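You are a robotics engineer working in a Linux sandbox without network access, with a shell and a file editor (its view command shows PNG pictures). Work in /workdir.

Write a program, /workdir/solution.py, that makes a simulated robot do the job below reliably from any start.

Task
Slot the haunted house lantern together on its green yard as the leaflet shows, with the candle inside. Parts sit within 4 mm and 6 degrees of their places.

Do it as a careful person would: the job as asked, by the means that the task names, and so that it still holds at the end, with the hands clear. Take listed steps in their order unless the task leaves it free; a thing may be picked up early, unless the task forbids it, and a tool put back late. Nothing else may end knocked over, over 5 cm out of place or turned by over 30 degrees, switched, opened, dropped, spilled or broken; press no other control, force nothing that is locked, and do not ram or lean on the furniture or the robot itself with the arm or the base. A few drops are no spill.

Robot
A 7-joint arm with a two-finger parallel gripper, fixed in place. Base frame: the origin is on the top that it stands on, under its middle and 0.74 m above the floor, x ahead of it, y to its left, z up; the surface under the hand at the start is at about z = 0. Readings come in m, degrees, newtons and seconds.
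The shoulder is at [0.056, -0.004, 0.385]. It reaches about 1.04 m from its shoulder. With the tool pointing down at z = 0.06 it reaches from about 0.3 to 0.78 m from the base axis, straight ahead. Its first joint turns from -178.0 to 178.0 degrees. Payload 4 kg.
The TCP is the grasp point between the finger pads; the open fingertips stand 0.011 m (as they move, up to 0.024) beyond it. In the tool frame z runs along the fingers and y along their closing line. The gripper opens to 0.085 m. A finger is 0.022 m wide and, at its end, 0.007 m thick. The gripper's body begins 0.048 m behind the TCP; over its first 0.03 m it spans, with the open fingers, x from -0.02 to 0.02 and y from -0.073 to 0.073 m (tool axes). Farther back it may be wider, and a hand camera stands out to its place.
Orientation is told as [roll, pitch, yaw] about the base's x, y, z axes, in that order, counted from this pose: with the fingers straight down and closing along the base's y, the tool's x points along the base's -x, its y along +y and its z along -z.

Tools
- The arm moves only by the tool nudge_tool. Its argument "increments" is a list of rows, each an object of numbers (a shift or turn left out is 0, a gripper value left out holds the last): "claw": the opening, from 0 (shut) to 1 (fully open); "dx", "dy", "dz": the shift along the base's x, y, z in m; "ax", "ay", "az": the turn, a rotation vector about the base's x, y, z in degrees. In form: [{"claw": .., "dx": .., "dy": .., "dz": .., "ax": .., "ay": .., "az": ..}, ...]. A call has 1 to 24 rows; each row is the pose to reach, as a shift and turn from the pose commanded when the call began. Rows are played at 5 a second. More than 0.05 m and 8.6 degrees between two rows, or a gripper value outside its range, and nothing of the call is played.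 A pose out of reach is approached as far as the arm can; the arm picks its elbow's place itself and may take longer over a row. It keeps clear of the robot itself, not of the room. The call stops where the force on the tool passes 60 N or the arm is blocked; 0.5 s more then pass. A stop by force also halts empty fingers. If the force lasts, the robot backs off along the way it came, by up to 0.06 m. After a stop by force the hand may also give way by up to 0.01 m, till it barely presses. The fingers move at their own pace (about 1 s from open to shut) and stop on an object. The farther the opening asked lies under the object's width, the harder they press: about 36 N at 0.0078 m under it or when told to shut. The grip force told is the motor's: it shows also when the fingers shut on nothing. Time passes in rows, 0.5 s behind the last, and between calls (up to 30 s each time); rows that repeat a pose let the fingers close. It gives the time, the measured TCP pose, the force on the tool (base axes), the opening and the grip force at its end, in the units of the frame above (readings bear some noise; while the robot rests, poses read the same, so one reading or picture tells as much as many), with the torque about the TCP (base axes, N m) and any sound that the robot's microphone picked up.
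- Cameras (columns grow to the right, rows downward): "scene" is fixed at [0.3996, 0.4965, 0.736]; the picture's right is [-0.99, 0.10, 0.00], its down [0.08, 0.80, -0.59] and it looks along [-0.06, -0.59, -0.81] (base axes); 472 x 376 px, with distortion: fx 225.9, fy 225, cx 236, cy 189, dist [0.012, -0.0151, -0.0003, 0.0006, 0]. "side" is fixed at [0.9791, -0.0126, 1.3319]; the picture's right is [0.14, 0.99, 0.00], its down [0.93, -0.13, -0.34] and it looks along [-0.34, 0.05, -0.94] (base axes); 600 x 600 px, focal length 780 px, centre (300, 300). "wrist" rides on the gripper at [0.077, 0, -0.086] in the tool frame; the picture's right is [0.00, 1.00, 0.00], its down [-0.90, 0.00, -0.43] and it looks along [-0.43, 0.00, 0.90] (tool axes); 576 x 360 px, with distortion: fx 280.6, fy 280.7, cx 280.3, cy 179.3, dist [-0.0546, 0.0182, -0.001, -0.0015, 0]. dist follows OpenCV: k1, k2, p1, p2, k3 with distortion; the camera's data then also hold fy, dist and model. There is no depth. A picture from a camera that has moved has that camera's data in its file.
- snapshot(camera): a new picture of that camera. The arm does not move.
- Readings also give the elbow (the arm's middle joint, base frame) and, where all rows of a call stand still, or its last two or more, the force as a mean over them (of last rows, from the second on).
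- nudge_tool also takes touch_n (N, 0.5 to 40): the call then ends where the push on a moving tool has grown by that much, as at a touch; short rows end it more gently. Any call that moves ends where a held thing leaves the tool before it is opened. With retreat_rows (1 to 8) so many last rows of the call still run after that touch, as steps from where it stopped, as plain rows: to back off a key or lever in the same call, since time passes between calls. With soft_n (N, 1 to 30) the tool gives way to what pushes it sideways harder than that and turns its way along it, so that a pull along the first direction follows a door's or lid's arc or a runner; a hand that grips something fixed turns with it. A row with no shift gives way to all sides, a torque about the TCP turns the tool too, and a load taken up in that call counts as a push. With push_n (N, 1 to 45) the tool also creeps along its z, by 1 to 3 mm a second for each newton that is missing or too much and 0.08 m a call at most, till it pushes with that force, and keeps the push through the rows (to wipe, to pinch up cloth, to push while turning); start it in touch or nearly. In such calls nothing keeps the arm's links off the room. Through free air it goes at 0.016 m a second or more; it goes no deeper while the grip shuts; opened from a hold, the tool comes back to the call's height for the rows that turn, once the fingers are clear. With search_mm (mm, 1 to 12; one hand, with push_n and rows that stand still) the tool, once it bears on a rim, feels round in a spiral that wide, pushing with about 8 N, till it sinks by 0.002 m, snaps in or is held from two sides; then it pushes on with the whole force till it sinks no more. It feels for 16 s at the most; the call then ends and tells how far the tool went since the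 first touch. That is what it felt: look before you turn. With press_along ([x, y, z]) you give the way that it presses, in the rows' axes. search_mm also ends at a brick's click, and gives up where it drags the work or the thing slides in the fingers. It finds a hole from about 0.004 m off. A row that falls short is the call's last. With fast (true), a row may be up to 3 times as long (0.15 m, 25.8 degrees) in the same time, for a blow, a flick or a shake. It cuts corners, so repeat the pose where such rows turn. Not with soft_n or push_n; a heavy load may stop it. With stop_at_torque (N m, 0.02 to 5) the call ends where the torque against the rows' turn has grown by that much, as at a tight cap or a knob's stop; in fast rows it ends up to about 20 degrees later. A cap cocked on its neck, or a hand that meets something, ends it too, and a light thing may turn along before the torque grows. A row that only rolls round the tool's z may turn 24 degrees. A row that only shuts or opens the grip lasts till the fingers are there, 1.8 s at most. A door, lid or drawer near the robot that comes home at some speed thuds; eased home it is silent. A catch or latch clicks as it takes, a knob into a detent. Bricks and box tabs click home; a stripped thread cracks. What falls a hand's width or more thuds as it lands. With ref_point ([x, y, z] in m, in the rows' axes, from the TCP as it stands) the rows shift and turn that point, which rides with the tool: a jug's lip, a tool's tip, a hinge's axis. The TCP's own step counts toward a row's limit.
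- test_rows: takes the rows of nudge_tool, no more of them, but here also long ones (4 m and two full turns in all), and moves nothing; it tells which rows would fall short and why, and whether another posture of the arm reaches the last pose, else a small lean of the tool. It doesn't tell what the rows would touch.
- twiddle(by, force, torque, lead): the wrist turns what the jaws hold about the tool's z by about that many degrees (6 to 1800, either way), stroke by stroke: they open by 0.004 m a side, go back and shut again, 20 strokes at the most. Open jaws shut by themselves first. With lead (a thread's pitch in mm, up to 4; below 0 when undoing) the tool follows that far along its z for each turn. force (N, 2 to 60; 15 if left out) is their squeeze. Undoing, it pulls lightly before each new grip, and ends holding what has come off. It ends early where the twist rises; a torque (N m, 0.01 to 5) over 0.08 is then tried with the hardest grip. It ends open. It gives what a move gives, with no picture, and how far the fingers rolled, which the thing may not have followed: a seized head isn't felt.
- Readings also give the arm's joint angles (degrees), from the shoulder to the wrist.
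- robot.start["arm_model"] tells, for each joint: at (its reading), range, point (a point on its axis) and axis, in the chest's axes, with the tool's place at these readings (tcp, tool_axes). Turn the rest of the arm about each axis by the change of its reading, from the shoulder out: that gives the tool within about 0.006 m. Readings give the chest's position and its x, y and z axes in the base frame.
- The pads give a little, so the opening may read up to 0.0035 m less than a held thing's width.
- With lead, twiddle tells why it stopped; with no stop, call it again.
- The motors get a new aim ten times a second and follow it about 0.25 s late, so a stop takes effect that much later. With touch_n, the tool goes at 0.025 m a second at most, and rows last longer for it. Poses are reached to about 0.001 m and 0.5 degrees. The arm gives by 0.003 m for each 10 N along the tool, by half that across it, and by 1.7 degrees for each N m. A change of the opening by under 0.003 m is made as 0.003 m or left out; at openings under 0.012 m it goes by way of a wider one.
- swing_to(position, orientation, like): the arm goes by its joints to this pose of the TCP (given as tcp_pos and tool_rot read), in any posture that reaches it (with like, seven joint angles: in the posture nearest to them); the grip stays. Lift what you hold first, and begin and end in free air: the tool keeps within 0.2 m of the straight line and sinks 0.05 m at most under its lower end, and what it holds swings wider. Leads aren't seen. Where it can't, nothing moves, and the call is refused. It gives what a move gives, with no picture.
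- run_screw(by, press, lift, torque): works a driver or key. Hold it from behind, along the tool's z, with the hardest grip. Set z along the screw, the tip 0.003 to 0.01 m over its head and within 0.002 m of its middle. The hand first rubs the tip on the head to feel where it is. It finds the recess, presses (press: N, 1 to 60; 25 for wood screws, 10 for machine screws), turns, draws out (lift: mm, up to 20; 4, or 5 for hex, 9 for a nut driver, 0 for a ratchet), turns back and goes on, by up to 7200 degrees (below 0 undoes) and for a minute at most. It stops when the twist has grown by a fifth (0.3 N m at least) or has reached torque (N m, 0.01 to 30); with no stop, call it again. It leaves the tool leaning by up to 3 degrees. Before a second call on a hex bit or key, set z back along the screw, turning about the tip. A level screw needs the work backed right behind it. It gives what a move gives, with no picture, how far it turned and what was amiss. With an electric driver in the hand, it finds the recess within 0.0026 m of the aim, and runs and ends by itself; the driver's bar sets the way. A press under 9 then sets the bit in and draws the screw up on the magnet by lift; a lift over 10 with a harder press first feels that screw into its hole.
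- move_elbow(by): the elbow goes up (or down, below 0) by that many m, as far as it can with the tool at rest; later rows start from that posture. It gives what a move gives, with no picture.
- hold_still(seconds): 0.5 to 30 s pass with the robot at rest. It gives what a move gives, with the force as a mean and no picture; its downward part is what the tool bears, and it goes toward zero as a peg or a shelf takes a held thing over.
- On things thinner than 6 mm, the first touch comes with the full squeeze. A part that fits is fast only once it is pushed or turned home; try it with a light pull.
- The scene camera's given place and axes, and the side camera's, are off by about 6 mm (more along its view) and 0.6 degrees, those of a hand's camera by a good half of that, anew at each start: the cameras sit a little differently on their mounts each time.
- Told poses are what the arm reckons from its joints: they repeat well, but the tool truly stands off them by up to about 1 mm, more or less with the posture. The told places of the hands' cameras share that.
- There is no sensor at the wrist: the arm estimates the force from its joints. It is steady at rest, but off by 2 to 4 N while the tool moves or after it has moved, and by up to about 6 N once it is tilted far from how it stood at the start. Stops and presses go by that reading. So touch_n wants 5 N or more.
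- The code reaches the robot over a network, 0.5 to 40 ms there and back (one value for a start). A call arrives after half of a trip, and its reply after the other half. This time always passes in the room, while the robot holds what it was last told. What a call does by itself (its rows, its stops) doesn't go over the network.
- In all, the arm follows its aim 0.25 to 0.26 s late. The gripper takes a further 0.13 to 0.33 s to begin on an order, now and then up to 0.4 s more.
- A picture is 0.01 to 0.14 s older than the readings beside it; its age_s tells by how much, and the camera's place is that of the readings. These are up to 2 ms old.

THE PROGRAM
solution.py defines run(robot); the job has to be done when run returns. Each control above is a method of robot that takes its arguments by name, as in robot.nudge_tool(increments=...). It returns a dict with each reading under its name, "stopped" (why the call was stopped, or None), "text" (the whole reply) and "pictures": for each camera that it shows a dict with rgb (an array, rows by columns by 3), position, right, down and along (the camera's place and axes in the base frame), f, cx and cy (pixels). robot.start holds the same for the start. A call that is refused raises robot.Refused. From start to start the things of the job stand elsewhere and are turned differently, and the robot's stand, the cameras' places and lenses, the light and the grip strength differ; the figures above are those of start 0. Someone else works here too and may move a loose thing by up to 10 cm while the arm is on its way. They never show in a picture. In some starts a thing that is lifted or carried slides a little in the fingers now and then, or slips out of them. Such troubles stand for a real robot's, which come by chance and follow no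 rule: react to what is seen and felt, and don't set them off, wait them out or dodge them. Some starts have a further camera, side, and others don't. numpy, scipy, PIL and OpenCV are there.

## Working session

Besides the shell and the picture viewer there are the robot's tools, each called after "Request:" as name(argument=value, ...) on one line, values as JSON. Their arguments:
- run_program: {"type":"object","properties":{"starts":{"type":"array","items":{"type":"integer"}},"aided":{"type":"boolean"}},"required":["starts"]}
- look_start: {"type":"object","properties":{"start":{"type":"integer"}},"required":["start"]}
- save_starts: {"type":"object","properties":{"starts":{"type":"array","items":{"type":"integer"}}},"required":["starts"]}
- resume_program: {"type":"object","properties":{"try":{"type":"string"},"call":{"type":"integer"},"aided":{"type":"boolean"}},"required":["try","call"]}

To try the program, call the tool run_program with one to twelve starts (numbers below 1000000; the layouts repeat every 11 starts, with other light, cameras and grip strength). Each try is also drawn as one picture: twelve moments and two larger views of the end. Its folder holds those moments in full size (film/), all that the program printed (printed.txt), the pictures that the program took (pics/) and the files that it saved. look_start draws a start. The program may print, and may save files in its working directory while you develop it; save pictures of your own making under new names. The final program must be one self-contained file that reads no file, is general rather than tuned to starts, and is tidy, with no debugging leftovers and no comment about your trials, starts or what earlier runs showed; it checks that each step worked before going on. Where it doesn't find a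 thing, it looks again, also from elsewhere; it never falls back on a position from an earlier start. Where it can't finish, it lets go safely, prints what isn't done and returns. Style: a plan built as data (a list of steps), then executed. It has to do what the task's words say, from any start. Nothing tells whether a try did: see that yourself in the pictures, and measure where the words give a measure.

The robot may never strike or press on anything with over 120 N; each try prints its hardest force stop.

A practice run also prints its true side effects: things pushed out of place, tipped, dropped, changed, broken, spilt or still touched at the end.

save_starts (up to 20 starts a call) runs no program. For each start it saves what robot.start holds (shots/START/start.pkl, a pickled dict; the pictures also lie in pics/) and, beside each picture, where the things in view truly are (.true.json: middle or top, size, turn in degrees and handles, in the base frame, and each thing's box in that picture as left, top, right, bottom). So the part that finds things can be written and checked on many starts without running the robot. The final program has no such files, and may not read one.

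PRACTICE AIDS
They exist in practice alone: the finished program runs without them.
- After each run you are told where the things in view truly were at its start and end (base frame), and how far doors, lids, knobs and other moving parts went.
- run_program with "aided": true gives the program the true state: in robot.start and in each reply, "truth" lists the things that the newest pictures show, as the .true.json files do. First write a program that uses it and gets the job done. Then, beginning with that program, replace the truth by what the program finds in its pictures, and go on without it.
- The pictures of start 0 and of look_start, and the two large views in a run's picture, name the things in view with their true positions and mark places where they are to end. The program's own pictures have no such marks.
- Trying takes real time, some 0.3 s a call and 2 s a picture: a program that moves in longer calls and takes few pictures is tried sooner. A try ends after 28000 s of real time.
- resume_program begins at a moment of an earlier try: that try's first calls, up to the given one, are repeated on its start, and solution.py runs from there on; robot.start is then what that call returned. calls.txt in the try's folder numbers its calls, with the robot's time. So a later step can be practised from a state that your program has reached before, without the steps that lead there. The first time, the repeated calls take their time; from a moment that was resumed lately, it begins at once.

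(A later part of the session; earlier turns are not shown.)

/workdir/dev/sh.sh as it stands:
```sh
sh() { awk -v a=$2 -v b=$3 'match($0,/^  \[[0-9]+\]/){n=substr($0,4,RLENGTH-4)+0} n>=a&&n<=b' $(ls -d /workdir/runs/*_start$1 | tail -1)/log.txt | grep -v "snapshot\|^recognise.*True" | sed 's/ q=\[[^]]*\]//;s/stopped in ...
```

```bash
cd /workdir; source dev/sh.sh; F='s/ t=[0-9]*//;s/{.touch_n.: \([0-9]*\)[.0]*}/T\1/;s/nudge //'; sh 10 288 292 140 | sed "$F"; echo; sh 10 303 330 140| sed "$F" | grep -v "^ \[30[3-5]"; echo; sh 12 202 204 140| sed "$F"; echo; sh 9 150 182 140 | sed "$F"| grep "^[a-z=]\|STOP" | head -16; echo; sh 15 88 92 140| sed "$F"; python3 dev/d3.py 013_start13 013_start15 | awk '/^013/||($7>0&&$9>-4&&$10>-3)' | cut -c1-90
```

```text
 [288] 20 p=[ 275.6 -142.9 158.8] r=[-1.0, -2.1, 171.4] F=[-0.7, -0.4, 1.4] w=48.1 
 [289] 8 p=[ 269.4 -168.1 103. ] r=[-0.8, 0.2, 137.1] F=[-1.7, -0.6, 0.9] w=48.1 
 [290] 15 T9 p=[ 270.7 -167.5 42.2] r=[-0.8, 0.2, 137.1] F=[-0.6, -0.3, 2.4] w=48.1 
 [291] 1 p=[ 270.5 -168.1 43.8] r=[-1.0, 0.3, 137.1] F=[-3.3, -2.4, 6.9] w=0.0 
PRINT Step 9, gravestone: the part is not in the fingers.
 [292] 1 p=[ 270.7 -168. 44.2] r=[-1.2, 0.3, 137.1] F=[-2.3, -1.5, 0.1] w=48.5 

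 [306] 15 T9 p=[ 303.5 -226.6 44.6] r=[-1.2, -14.8, 134.0] F=[-0.8, -0.5, 2.2] w=48.5 
 [307] 1 p=[ 303.5 -226.3 45.3] r=[-1.0, -14.8, 134.3] F=[-1.5, -0.6, 3.6] w=34.0 
 [308] 5 p=[ 303.3 -226.3 67.9] r=[-1.1, -14.8, 134.3] F=[-1.3, -0.1, -1.0] w=34.0 
 [309] 20 p=[500.6 17.6 219.5] r=[-0.5, -14.8, -140.5] F=[-0.6, -2.8, -0.4] w=34.0 
 [310] 15 p=[645.1 195.3 64.8] r=[0.1, -14.7, -78.2] F=[-0.6, -2.6, 0.0] w=34.0 
held gravestone [-1.8 0.3 1.1 -0.8 -0. -0.4] TRUE-est [ 1.3 -0.7 0.3] yaw 71.1 tilt 90/90
 [312] 5 T7 p=[648.4 200.4 58.1] r=[-0.5, -14.8, -78.1] F=[-0.7, -1.8, 1.4] w=34.0 
held gravestone [-1.7 0.3 1.1 -0.9 -0.1 -0.3] TRUE-est [ 0.4 -1.4 0.6] yaw 63.9 tilt 90/90
 [314] 5 T7 p=[648.3 200.4 49.4] r=[-1.0, -15.0, -77.9] F=[0.8, -1.4, 1.6] w=34.0 
 [315] 20 T7 p=[648.6 200.5 45.5] r=[-1.0, -15.0, -77.9] F=[-0.7, -1.1, 1.3] w=34.0 STOP row 9 touch
 [316] 20 T7 p=[648.3 200.5 45.5] r=[-1.0, -15.0, -77.9] F=[-0.8, -1.4, -0.3] w=34.0 STOP row 6 touch
press gravestone -1.0
 [317] 1 p=[648.3 200.5 45.4] r=[-1.0, -15.0, -77.9] F=[-0.5, -1.2, -0.2] w=47.7 
 [318] 6 p=[645.8 216.1 103.9] r=[-1.0, -15.0, -77.9] F=[-1.6, -2.7, -1.1] w=47.7 
 [319] 4 p=[644.6 202.6 158.2] r=[0.2, -9.9, -78.2] F=[-1.4, -0.4, -0.6] w=47.7 
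measure gravestone True [ -8.05 71.83 3.3 -42.02 -100.88 100.72] back=0.96 TRUE-est [0.8 0.2 1.8] yaw 35.8 tilt 90/90
find gravestone [ 644.1 219.1 23.28 -12.86 120.93 -120.65] TRUE-est [0.8 0.2 1.8] yaw 35.8 tilt 90/90 
sits gravestone False
== gravestone grip [ -0. -22. 32. 35. 35. -85.] w=34 seat fittings board [ 59.7 30. 0. 180. ] final=False 
 [321] 1 p=[644.5 202.8 157.9] r=[0.2, -10.0, -78.2] F=[-1.3, -0.5, -0.6] w=47.7 
 [322] 20 p=[654.6 166.8 116.5] r=[0.1, -3.8, 169.3] F=[-0.6, -1.0, 0.3] w=47.7 
 [323] 20 p=[660.5 145.1 110.6] r=[-0.2, -45.2, 102.7] F=[-0.7, 0.7, 0.9] w=47.7 
 [324] 1 p=[659.9 145. 110.5] r=[-0.2, -45.2, 102.6] F=[-0.8, 2.3, 1.0] w=47.7 
 [325] 6 T12 p=[659.6 145. 87.9] r=[-0.1, -45.3, 102.6] F=[-1.9, -0.5, 2.7] w=47.7 
sight gravestone True back=0.65 TRUE-est [0.3 0.2 0.2] yaw 35.7 tilt 90/90
 [327] 15 T9 p=[650.2 185.9 45.2] r=[-0.2, -45.2, 102.6] F=[0.1, -1.4, 0.6] w=47.7 
 [328] 1 p=[650.3 185.8 45.4] r=[-0.1, -45.2, 102.6] F=[-0.2, -1.4, 1.1] w=34.0 
 [329] 5 p=[650.3 186.1 67.7] r=[-0.2, -45.2, 102.6] F=[-0.4, -0.3, -0.6] w=34.0 
 [330] 20 p=[697.8 265. 91.5] r=[-0.4, 16.9, 147.1] F=[-1.7, -1.5, -0.6] w=34.0 

 [202] 20 p=[686. 164.8 110.7] r=[3.7, 15.9, -81.8] F=[3.3, -0.4, 2.1] w=72.0 
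 [203] 17 T9 p=[687.3 184.4 40.4] r=[3.6, 15.9, -81.9] F=[2.0, 0.0, 0.4] w=72.0 
 [204] 1 p=[687.3 184.5 45.4] r=[3.2, 15.7, -81.8] F=[-2.0, -2.7, 9.2] w=44.0 
PRINT Step 8, tree: the part is not in the fingers.

 [150] 8 T7 p=[457.3 20.1 118.9] r=[-0.3, 44.5, -136.4] F=[-0.4, -1.9, 1.3] w=64.4 STOP row 8 touch
 [151] 20 T7 p=[457. 19.4 118.2] r=[-0.5, 44.7, -136.4] F=[0.4, -1.4, 1.4] w=64.4 STOP row 4 touch
press narrow wall 20.2
held narrow wall [-0.8 0.4 0.3 0.2 0.5 -0.4] TRUE-est [ 0.1 -0.1 0. ] yaw -0.2 tilt 0/0
 [154] 10 T7 p=[459. 16.8 117.8] r=[-0.2, 44.4, -136.1] F=[-0.6, -1.9, 0.9] w=64.4 STOP row 10 touch
 [155] 20 T7 p=[458.6 16.6 117.3] r=[-0.2, 44.4, -136.1] F=[0.4, -2.8, 2.0] w=64.4 STOP row 4 touch
press narrow wall 20.1
held narrow wall [-1.1 0.3 0.8 0.1 0.4 -0.4] TRUE-est [0.1 0.5 0.9] yaw -0.4 tilt 0/0
 [158] 9 T7 p=[458.5 19.4 119.3] r=[-0.2, 44.4, -136.1] F=[0.9, -2.5, 0.5] w=64.4 STOP row 9 touch
 [159] 20 T7 p=[458.1 19.7 118.6] r=[-0.5, 44.6, -136.1] F=[0.6, -2.6, 0.7] w=64.4 STOP row 4 touch
press narrow wall 20.9
held narrow wall [-0.9 0.4 0.5 0.1 0.5 -0.4] TRUE-est [-0.3 -0.1 0.1] yaw 0.5 tilt 0/0
 [163] 20 T7 p=[457. 17.2 116.5] r=[-0.2, 44.5, -136.1] F=[-0.6, -2.0, 0.9] w=64.4 STOP row 3 touch
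press narrow wall 19.1
held narrow wall [-0.9 0.3 0.5 0.1 0.5 -0.4] TRUE-est [ 0.4 -0.5 0.1] yaw -0.3 tilt 0/0
 [166] 10 T7 p=[455.5 20.2 118. ] r=[0.0, 44.5, -136.0] F=[0.7, -3.8, 2.5] w=64.4 STOP row 10 touch

 [88] 8 T12 p=[220.7 321.7 106.8] r=[-0.2, 13.0, 3.5] F=[-0.8, 0.6, 2.1] w=78.3 
 [89] 14 T9 p=[207.4 320.8 48.3] r=[-0.2, 13.0, 3.5] F=[0.0, 0.6, 2.4] w=78.3 
 [90] 1 p=[207.5 320.7 48.5] r=[-0.2, 12.9, 3.5] F=[0.0, 0.5, 2.6] w=64.5 
 [91] 5 p=[207.3 321.2 71.2] r=[-0.2, 12.9, 3.5] F=[-1.7, -0.7, -0.7] w=64.5 
 [92] 20 p=[356.1 298.3 145.6] r=[0.2, -17.0, -64.6] F=[-1.8, 1.0, 0.8] w=42.0 STOP row 20: the held thing left the tool; the co
PRINT Step 4, narrow wall: row 20: the held thing left the tool; the commanded pose is now the measured one.
013_start13 gravestoneTraceback (most recent call last):
  File "/workdir/dev/d3.py", line 30, in <module>
    print('  ',g.width,'lean',round(np.degrees(np.arccos(-g.pose[2,2]))),'cam',round(p[2,0],1),'slack',round(min(job.arm.reach.slack(q) for q in (p,backed(p,60),raised(p,125)))),'free',round(clearance(carry(p,pts[~tips]),others),1),round(clearance(carry(p,pts[tips]),others),1),'cost',round(c,1),'goal',round(goal,1))
                                                                                                       ~~~~~^^^^^^^^^^^^^^^^^^^^^^^^^^^^^^^^^^^^^^^^^^^^^^^^^^^^^^^^^^^^^^^^^^^^^
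OverflowError: cannot convert float infinity to integer
```

View /workdir/v/d3.png

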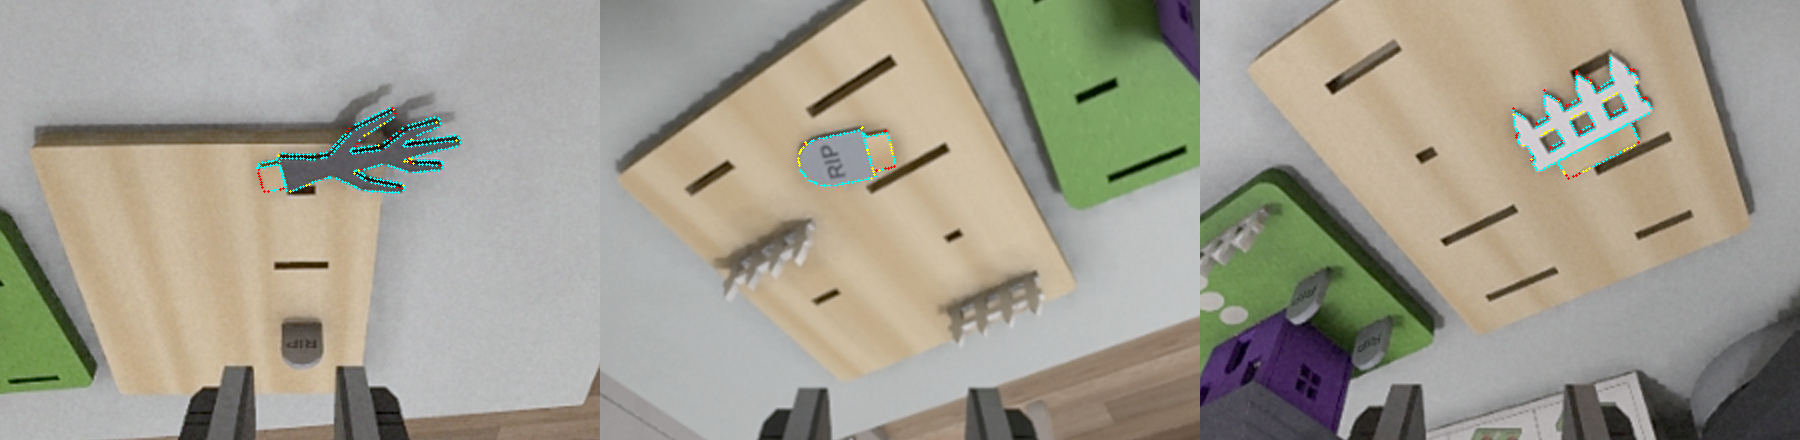

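```bash
cd /workdir; ls; wc -l src/*; cat build.sh; cat src/p1_shapes.py src/p2_kit.py
```

```text
build.sh
dev
pics
runs
shots
solution.py
src
start0
v
  249 src/p1_shapes.py
  124 src/p2_kit.py
  411 src/p3_vision.py
  156 src/p4_arm.py
  226 src/p5_room.py
  422 src/p6_job.py
 1588 total
#!/bin/bash
cd /workdir
if [ "$1" = final ]; then cat src/p*.py > solution.py; else cat src/p*.py dev/tail.py $1 > solution.py; fi
python3 -c "import ast;ast.parse(open('solution.py').read())" && wc -l solution.py
"""Slots the haunted house lantern together on its yard, in the order of the leaflet.

All lengths are in millimetres and all angles in degrees; poses are 4 x 4 matrices.
Things are found by fitting the kit's shapes to the edges in the hand camera's pictures.
"""
import contextlib
import functools
import itertools
import operator
from collections import namedtuple

import cv2
import numpy as np
from scipy.spatial.transform import Rotation


# ---------------------------------------------------------------- poses

def at(x=0.0, y=0.0, z=0.0, yaw=0.0):
    pose = turned(0, 0, yaw)
    pose[:3, 3] = x, y, z
    return pose


def turned(ax=0.0, ay=0.0, az=0.0):
    pose = np.eye(4)
    pose[:3, :3] = Rotation.from_rotvec([ax, ay, az], degrees=True).as_matrix()
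    return pose


def twisted(twist):
    """The pose for a shift (first three numbers) and a rotation vector (last three), or the poses for rows of them."""
    twist = np.array(twist, float)
    pose = np.tile(np.eye(4), twist.shape[:-1] + (1, 1))
    pose[..., :3, :3], pose[..., :3, 3] = Rotation.from_rotvec(twist[..., 3:], degrees=True).as_matrix(), twist[..., :3]
    return pose


def twist_of(pose):
    return np.r_[pose[:3, 3], Rotation.from_matrix(pose[:3, :3]).as_rotvec(degrees=True)]


def carry(pose, points):
    return np.asarray(points, float) @ pose[:3, :3].T + pose[:3, 3]


def heading(pose):
    """The turn about the vertical, read off the y axis."""
    return np.degrees(np.arctan2(-pose[0, 1], pose[1, 1]))


def slant(pose):
    """The angle between the z axis and the vertical, up or down."""
    return np.degrees(np.arccos(min(abs(pose[2, 2]), 1)))


def wrapped(angle, period=360.0):
    return (angle + period / 2) % period - period / 2


def unit(vectors):
    return vectors / np.maximum(np.linalg.norm(vectors, axis=-1, keepdims=True), 1e-9)


def norm(vector):
    return float(np.linalg.norm(vector))


def cheapest(options, extra):
    """The least costly of the (cost, choice) pairs once their extra cost, worked out only as needed, is added."""
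    best = (np.inf, None)
    for cost, choice in sorted(options, key=FIRST):
        if cost >= best[0]:
            break
        best = min(best, (cost + extra(choice), choice), key=FIRST)
    return best


inv = np.linalg.inv
FIRST = operator.itemgetter(0)
DOWN = turned(0, 180, 0)


# ---------------------------------------------------------------- shapes

def rectangle(x, y, width, height):
    return np.array([(-1, -1), (1, -1), (1, 1), (-1, 1)]) * (width / 2, height / 2) + (x, y)


def arc(x, y, rx, ry, first=0, last=345, count=24):
    angles = np.radians(np.linspace(first, last, count))
    return np.c_[x + rx * np.cos(angles), y + ry * np.sin(angles)]


def rounded(width, height, radius):
    corners = rectangle(0, 0, width - 2 * radius, height - 2 * radius)
    return np.vstack([arc(x, y, radius, radius, 180 + 90 * i, 270 + 90 * i, 5) for i, (x, y) in enumerate(corners)])


def arch(x, half, foot, spring):
    return np.vstack([[(x - half, foot), (x + half, foot)], arc(x, spring, half, half, 0, 180, 7)])


def mirrored(half):
    """A whole outline from its right half, given from the bottom to the top."""
    return np.array(half + [(-x, z) for x, z in half[::-1] if x], float)


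class Solid:
    """An outline with holes, drawn out from low to high along one axis and shrinking to taper at the top."""
    GRAIN, RIM = 0.25, 30.0

    def __init__(self, colour, outline, low, high, holes=(), marks=(), axis="z", taper=(1, 1)):
        self.colour, self.low, self.high, self.taper = colour, low, high, np.array(taper, float)
        self.loops = [np.array(outline, float)] + [np.array(hole, float)[::-1] for hole in holes]
        self.marks = [np.array(mark, float) for mark in marks]
        self.frame = {"z": np.eye(4), "y": turned(90, 0, 0), "x": turned(0, 0, 90) @ turned(90, 0, 0)}[axis]
        self.corner = self.loops[0].min(0) - self.RIM
        ends = carry(self.frame, [np.r_[self.loops[0].min(0), low], np.r_[self.loops[0].max(0), high]])
        self.box = np.array([ends.min(0), ends.max(0)])

    def field(self):
        width, height = ((self.loops[0].max(0) + self.RIM - self.corner) / self.GRAIN).astype(int) + 1
        mask = np.zeros((height, width), np.uint8)
        cv2.fillPoly(mask, [np.round((loop - self.corner) / self.GRAIN).astype(np.int32) for loop in self.loops], 1)
        outside, inside = (cv2.distanceTransform(m, cv2.DIST_L2, 5) for m in (1 - mask, mask))
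        return (outside - np.maximum(inside - 1, 0)) * self.GRAIN

    def pierced(self):
        """The solid with its marks cut out."""
        return Solid(self.colour, self.loops[0], self.low, self.high, self.marks)

    def scale(self, level):
        share = np.clip((np.asarray(level) - self.low) / (self.high - self.low), 0, 1)
        return 1 + share[..., None] * (self.taper - 1)

    def distance(self, points):
        """How far the points are from the solid, roughly; below zero inside it."""
        local = points @ self.frame[:3, :3]
        scale = self.scale(local[..., 2])
        cell = (local[..., :2] / scale - self.corner) / self.GRAIN
        near = np.clip(np.round(cell), 0, np.array(self.field.shape[::-1]) - 1).astype(int)
        beyond = np.maximum(np.linalg.norm(cell - near, axis=-1) - 1, 0) * self.GRAIN
        across = (self.field[near[..., 1], near[..., 0]] + beyond) * scale.min(-1) * (1 if self.taper[0] == 1 else 0.7)
        along = np.maximum(self.low - local[..., 2], local[..., 2] - self.high)
        return np.where((across > 0) & (along > 0), np.hypot(across, along), np.maximum(across, along))

    def lifted(self, loop, level):
        return np.c_[loop * self.scale(level), np.full(len(loop), level)]

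    def edges(self, spacing):
        """Rows of point, direction and the normals of the two faces that meet there, each as long as its face."""
        up, lines = np.array([0, 0, np.ptp(self.loops[0], axis=0).min()]), []
        for loop in self.loops:
            foot, head = self.lifted(loop, self.low), self.lifted(loop, self.high)
            runs, rises = np.roll(foot, -1, 0) - foot, head - foot
            for i, side in enumerate(np.cross(runs, rises)):
                after = (i + 1) % len(loop)
                lines += [(ring[i], ring[after], side / norm(runs[i]), cap) for ring, cap in ((foot, -up), (head, up))]
                if np.cross(runs[i - 1], runs[i])[2] > 0:
                    lines.append((foot[i], head[i], np.cross(runs[i - 1], unit(rises[i])), side / norm(rises[i])))
        for mark in self.marks:
            ring = np.c_[mark, np.full(len(mark), self.high)]
            lines += [(a, b, up, up) for a, b in zip(ring, np.roll(ring, -1, 0))]
        rows = []
        for a, b, one, other in lines:
            count = max(int(round(norm(b - a) / spacing)), 2 if norm(b - a) > 5.5 else 1)
            rows += [(a + (b - a) * (i + 1) / (count + 1), unit(b - a), one, other) for i in range(count)]
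        return np.array(rows) @ self.frame[:3, :3].T

    def skin(self, spacing):
        """Points all over the surface."""
        low, high = self.loops[0].min(0), self.loops[0].max(0)
        grid = np.array(list(itertools.product(*(np.arange(a + min(spacing, b - a) / 2, b, spacing)
                                                 for a, b in zip(low, high)))))
        cell = np.round((grid - self.corner) / self.GRAIN).astype(int)
        grid = grid[self.field[cell[:, 1], cell[:, 0]] < 0]
        rim = np.vstack([np.linspace(a, b, int(norm(b - a) / spacing) + 1, endpoint=False)
                         for a, b in zip(self.loops[0], np.roll(self.loops[0], -1, 0))])
        levels = np.linspace(self.low, self.high, int((self.high - self.low) / spacing) + 2)
        points = [self.lifted(grid, self.low), self.lifted(grid, self.high)] + [self.lifted(rim, z) for z in levels]
        return carry(self.frame, np.vstack(points))


class Shape:
    """A rigid thing made of solids."""

    def __init__(self, solids, spacing=2.5):
        self.solids, self.spacing = solids, spacing
        boxes = np.vstack([solid.box for solid in solids])
        self.box = np.array([boxes.min(0), boxes.max(0)])

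    def edges(self):
        return np.vstack([solid.edges(self.spacing) for solid in self.solids])

    def skin(self):
        return np.vstack([solid.skin(7.0) for solid in self.solids])

    def distance(self, points):
        return np.min([solid.distance(points) for solid in self.solids], 0)

    def hides(self, eye, points, margin=-0.4):
        """Which of the points the shape hides from the eye, both given in the shape's frame."""
        hidden, rays = np.zeros(len(points), bool), points - eye
        rays = np.where(np.abs(rays) < 1e-6, 1e-6, rays)
        for solid in self.solids:
            ends = (solid.box[:, None] + np.array([-margin, margin])[:, None, None] - eye) / rays
            enter, leave = np.maximum(ends.min(0).max(1), 0), np.minimum(ends.max(0).min(1), 1)
            hit = np.flatnonzero((enter < leave) & ~hidden)
            if len(hit):
                shares = np.linspace(enter[hit], leave[hit], 18)[1:-1]
                hidden[hit] = (solid.distance(eye + shares[..., None] * rays[hit]) < margin).any(0)
        return hidden


def block(colour, xs, ys, zs):
    return Solid(colour, rectangle(np.mean(xs), np.mean(ys), xs[1] - xs[0], ys[1] - ys[0]), *zs)


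def fingertip(opening):
    """How far the fingertips stand beyond the TCP."""
    return float(np.sqrt(57 ** 2 - (opening / 2 - 5.5) ** 2)) - 33


@functools.cache
def hand_shape(opening):
    """The gripper in the tool frame, for a whole number of millimetres between the pads."""
    half, tip, share = opening / 2, fingertip(opening), opening / 85
    linkage = [(half + 1, tip - 40), (7, -56), (7, -96), (42, -96), (62 + 9 * share, -76 - 17 * share),
               (62 + 9 * share, -64 - 16 * share), (half + 31, tip - 43), (half + 15, tip - 36)]
    solids = [block("black", (-20, 20), (-30, 30), (-105, -49)),
              Solid("black", arc(0, 0, 38, 38, 0, 330, 12), -170, -104),
              Solid("white", arc(0, 0, 46, 46, 0, 330, 12), -260, -170),
              block("black", (-55, -30), (-17, 17), (-121, -85))]
    for side in (1, -1):
        solids += [block("black", (-11, 11), sorted((side * half, side * (half + 7))), (tip - 38, tip)),
                   block("black", (-9, 9), sorted((side * (half + 7), side * (half + 14))), (tip - 40, tip - 5)),
                   Solid("black", [(side * y, z) for y, z in linkage[::side]], -17, 17, axis="x")]
    return Shape(solids)


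CAMERA_HOUSING = Shape([block("black", (63, 99), (-22, 22), (-117, -82)),
                        block("black", (37, 63), (-6, 6), (-127, -105)),
                        block("white", (37, 83), (-45, 45), (-168, -137))])


# ---------------------------------------------------------------- the kit

THICK, TAB, PLAY = 6.0, 15.0, 0.7

# shape: in a frame whose origin lies on the face that the part rests on when it is seated
# sink: how far it reaches below that face; tab: the width of a plate's tab
# grip: the height at which the pads take it; width: how thick it is there
# pinches: the middle (x, z) and the width of each pair of edges by which a plate can be taken where it lies
Kind = namedtuple("Kind", "shape sink tab grip width pinches")


def plate(colour, outline, tab, grip, pinches, holes=()):
    solids = [Solid(colour, outline, -THICK / 2, THICK / 2, holes, axis="y"),
              Solid("wood", mirrored([(tab / 2 - 1.2, -TAB), (tab / 2, 1.2 - TAB), (tab / 2, 0)]),
                    -THICK / 2, THICK / 2, axis="y")]
    return Kind(Shape(solids), TAB, tab, grip, THICK, pinches)


def slot(x, y, tab, yaw=0):
    return rectangle(x, y, *(tab + PLAY, THICK + PLAY)[::-1 if yaw else 1])


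def disc(radius, count=48):
    return arc(0, 0, radius, radius, 0, 360 - 360 / count, count)


KINDS = {
    "round-window wall": plate("purple", rectangle(0, 42.5, 96, 85), 60, 70, [(30, 52, 36), (-30, 52, 36)],
                               [disc(14, 24) + (0, 52)]),
    "door wall": plate("purple", rectangle(0, 42.5, 96, 85), 60, 70, [(0, 57, 42), (29.5, 25, 37), (-29.5, 25, 37)],
                       [arch(0, 11, 7, 39), arch(-29, 8, 45, 67), arch(29, 8, 45, 67)]),
    "narrow wall": plate("purple", rectangle(0, 42.5, 64, 85), 40, 70, [(0, 70, 64), (0, 40, 64)],
                         [rectangle(x, z, 9.5, 12) for x in (-6.25, 6.25) for z in (45, 60)]),
    "bat": plate("black", mirrored([(8.6, 0), (4.5, 15), (13, 22), (20, 17), (26.3, 26.3), (36, 22), (32.6, 36.7),
                                    (20, 45), (13.4, 35), (6.4, 34.2), (5.8, 45), (2.4, 39.2)]), 12, 30, [(0, 17, 72)]),
    "tree": plate("black", mirrored([(13, 0), (7.2, 24.6), (7.5, 32), (21.7, 49), (29, 74.7), (26, 76.4), (16, 53.7),
                                     (6.5, 44), (5.2, 65.7), (14.7, 81), (17, 101.5), (13.6, 102), (9.8, 85.3),
                                     (4.5, 76.5), (1.8, 113.5)]), 18, 85, [(0, 73, 58), (0, 24, 16)]),
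    "gravestone": plate("grey", arch(0, 17, 0, 29), 24, 30, [(0, 24, 34)]),
    "fence": plate("white", mirrored([(39, 0), (39, 8), (36, 8), (36, 21), (39, 21), (39, 27), (36, 27), (36, 34),
                                      (31.5, 43), (27, 34), (27, 27), (15, 27), (15, 34), (10.5, 43), (6, 34),
                                      (6, 27)]), 50, 28, [(0, 24, 78)],
                   [rectangle(x, 14.5, 12, 13) for x in (-21, 0, 21)]),
    "candle": Kind(Shape([Solid("cream", disc(18), -16, 25), Solid("cream", disc(18), 25, 26, taper=(0.945, 0.945)),
                          Solid("flame", disc(3.5, 16), 33, 44, taper=(0.2, 0.2))]), 16, 0, 22, 36, []),
    "roof": Kind(Shape([Solid("black", rectangle(0, 0, 82, 64), -8, 0),
                        Solid("black", rectangle(0, 0, 112, 94), 0, 36, taper=(0.25, 0.3)),
                        Solid("orange", rectangle(0, 0, 28, 28), 36, 72, marks=[slot(0, 0, 12)])]), 8, 0, 60, 28, []),
}
CHIMNEY_TOP = 72.0

YARD_TOP, BOARD_TOP, WALL_HEIGHT = 22.0, 20.0, 85.0
YARD_SLOTS = [(0, 71, 60, 0), (0, -1, 60, 0), (-45, 35, 40, 90), (45, 35, 40, 90), (92, 40, 18, 0), (-94, 50, 24, 0),
              (-88, -15, 24, 0), (-70, -78, 50, 0), (70, -78, 50, 0)]
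YARD_STONES = [arc(x, y, 14, 9) for x, y in ((0, -20), (4, -41), (-2, -62), (1, -83))]
YARD = Shape([Solid("green", rounded(250, 190, 11), -YARD_TOP, 0,
                    marks=[slot(*s) for s in YARD_SLOTS] + [disc(18.6, 36) + (0, 35)] + YARD_STONES)], 4.0)

# How the kit comes: the kind and place of what each board holds.
PACKING = {
    "parts board": [("round-window wall", 54.7, 96), ("narrow wall", -60.3, 96), ("door wall", 54.7, 32),
                    ("fence", -60.3, 32), ("bat", 54.7, -32), ("gravestone", -60.3, -32), ("fence", 54.7, -96)],
    "fittings board": [("tree", 59.7, 96), ("narrow wall", 59.7, 30), ("gravestone", 59.7, -35),
                       ("candle", -55, -75), ("roof", -50.3, 60)],
}
SLOTS = {name: [(x, y, KINDS[kind].tab, 0) for kind, x, y in items if KINDS[kind].tab]
         for name, items in PACKING.items()} | {"yard": YARD_SLOTS}
BOARDS = {name: Shape([Solid("wood", rounded(230, 260, 6), -BOARD_TOP, 0, marks=[slot(*s) for s in SLOTS[name]])], 4.0)
          for name in PACKING}

# The leaflet's steps: which kind of part goes onto what, and where.
Step = namedtuple("Step", "number kind onto x y z yaw")
PLAN = [
    Step(2, "candle", "yard", 0, 35, 0, 0),
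    Step(3, "round-window wall", "yard", 0, 71, 0, 0),
    Step(4, "narrow wall", "yard", -45, 35, 0, 90),
    Step(4, "narrow wall", "yard", 45, 35, 0, 90),
    Step(5, "door wall", "yard", 0, -1, 0, 0),
    Step(6, "roof", "yard", 0, 35, WALL_HEIGHT, 0),
    Step(7, "bat", "roof", 0, 0, CHIMNEY_TOP, 0),
    Step(8, "tree", "yard", 92, 40, 0, 0),
    Step(9, "gravestone", "yard", -94, 50, 0, 0),
    Step(9, "gravestone", "yard", -88, -15, 0, 0),
    Step(10, "fence", "yard", -70, -78, 0, 0),
    Step(10, "fence", "yard", 70, -78, 0, 0),
]


class Body:
    """A thing in the room. Its place is told relative to what it rides on, if anything."""

    def __init__(self, name, shape, local=None, parent=None):
        self.name, self.shape, self.local, self.parent = name, shape, local, parent
        self.loose = False

    @property
    def pose(self):
        return self.local if self.parent is None else self.parent.pose @ self.local

    @pose.setter
    def pose(self, pose):
        self.local = pose if self.parent is None else inv(self.parent.pose) @ pose

    @property
    def edges(self):
        return self.shape.edges @ self.pose[:3, :3].T + np.outer([1, 0, 0, 0], self.pose[:3, 3])

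    @property
    def middle(self):
        return carry(self.pose, self.shape.box.mean(0))

    @property
    def axes(self):
        """The frame at the body's middle that has the base's axes, as seen from the body."""
        return inv(self.pose) @ at(*self.middle)

    def ride(self, parent):
        pose, self.parent = self.pose, parent
        self.pose = pose

    def rides_on(self, other):
        return self is other or (self.parent is not None and not self.loose and self.parent.rides_on(other))
```

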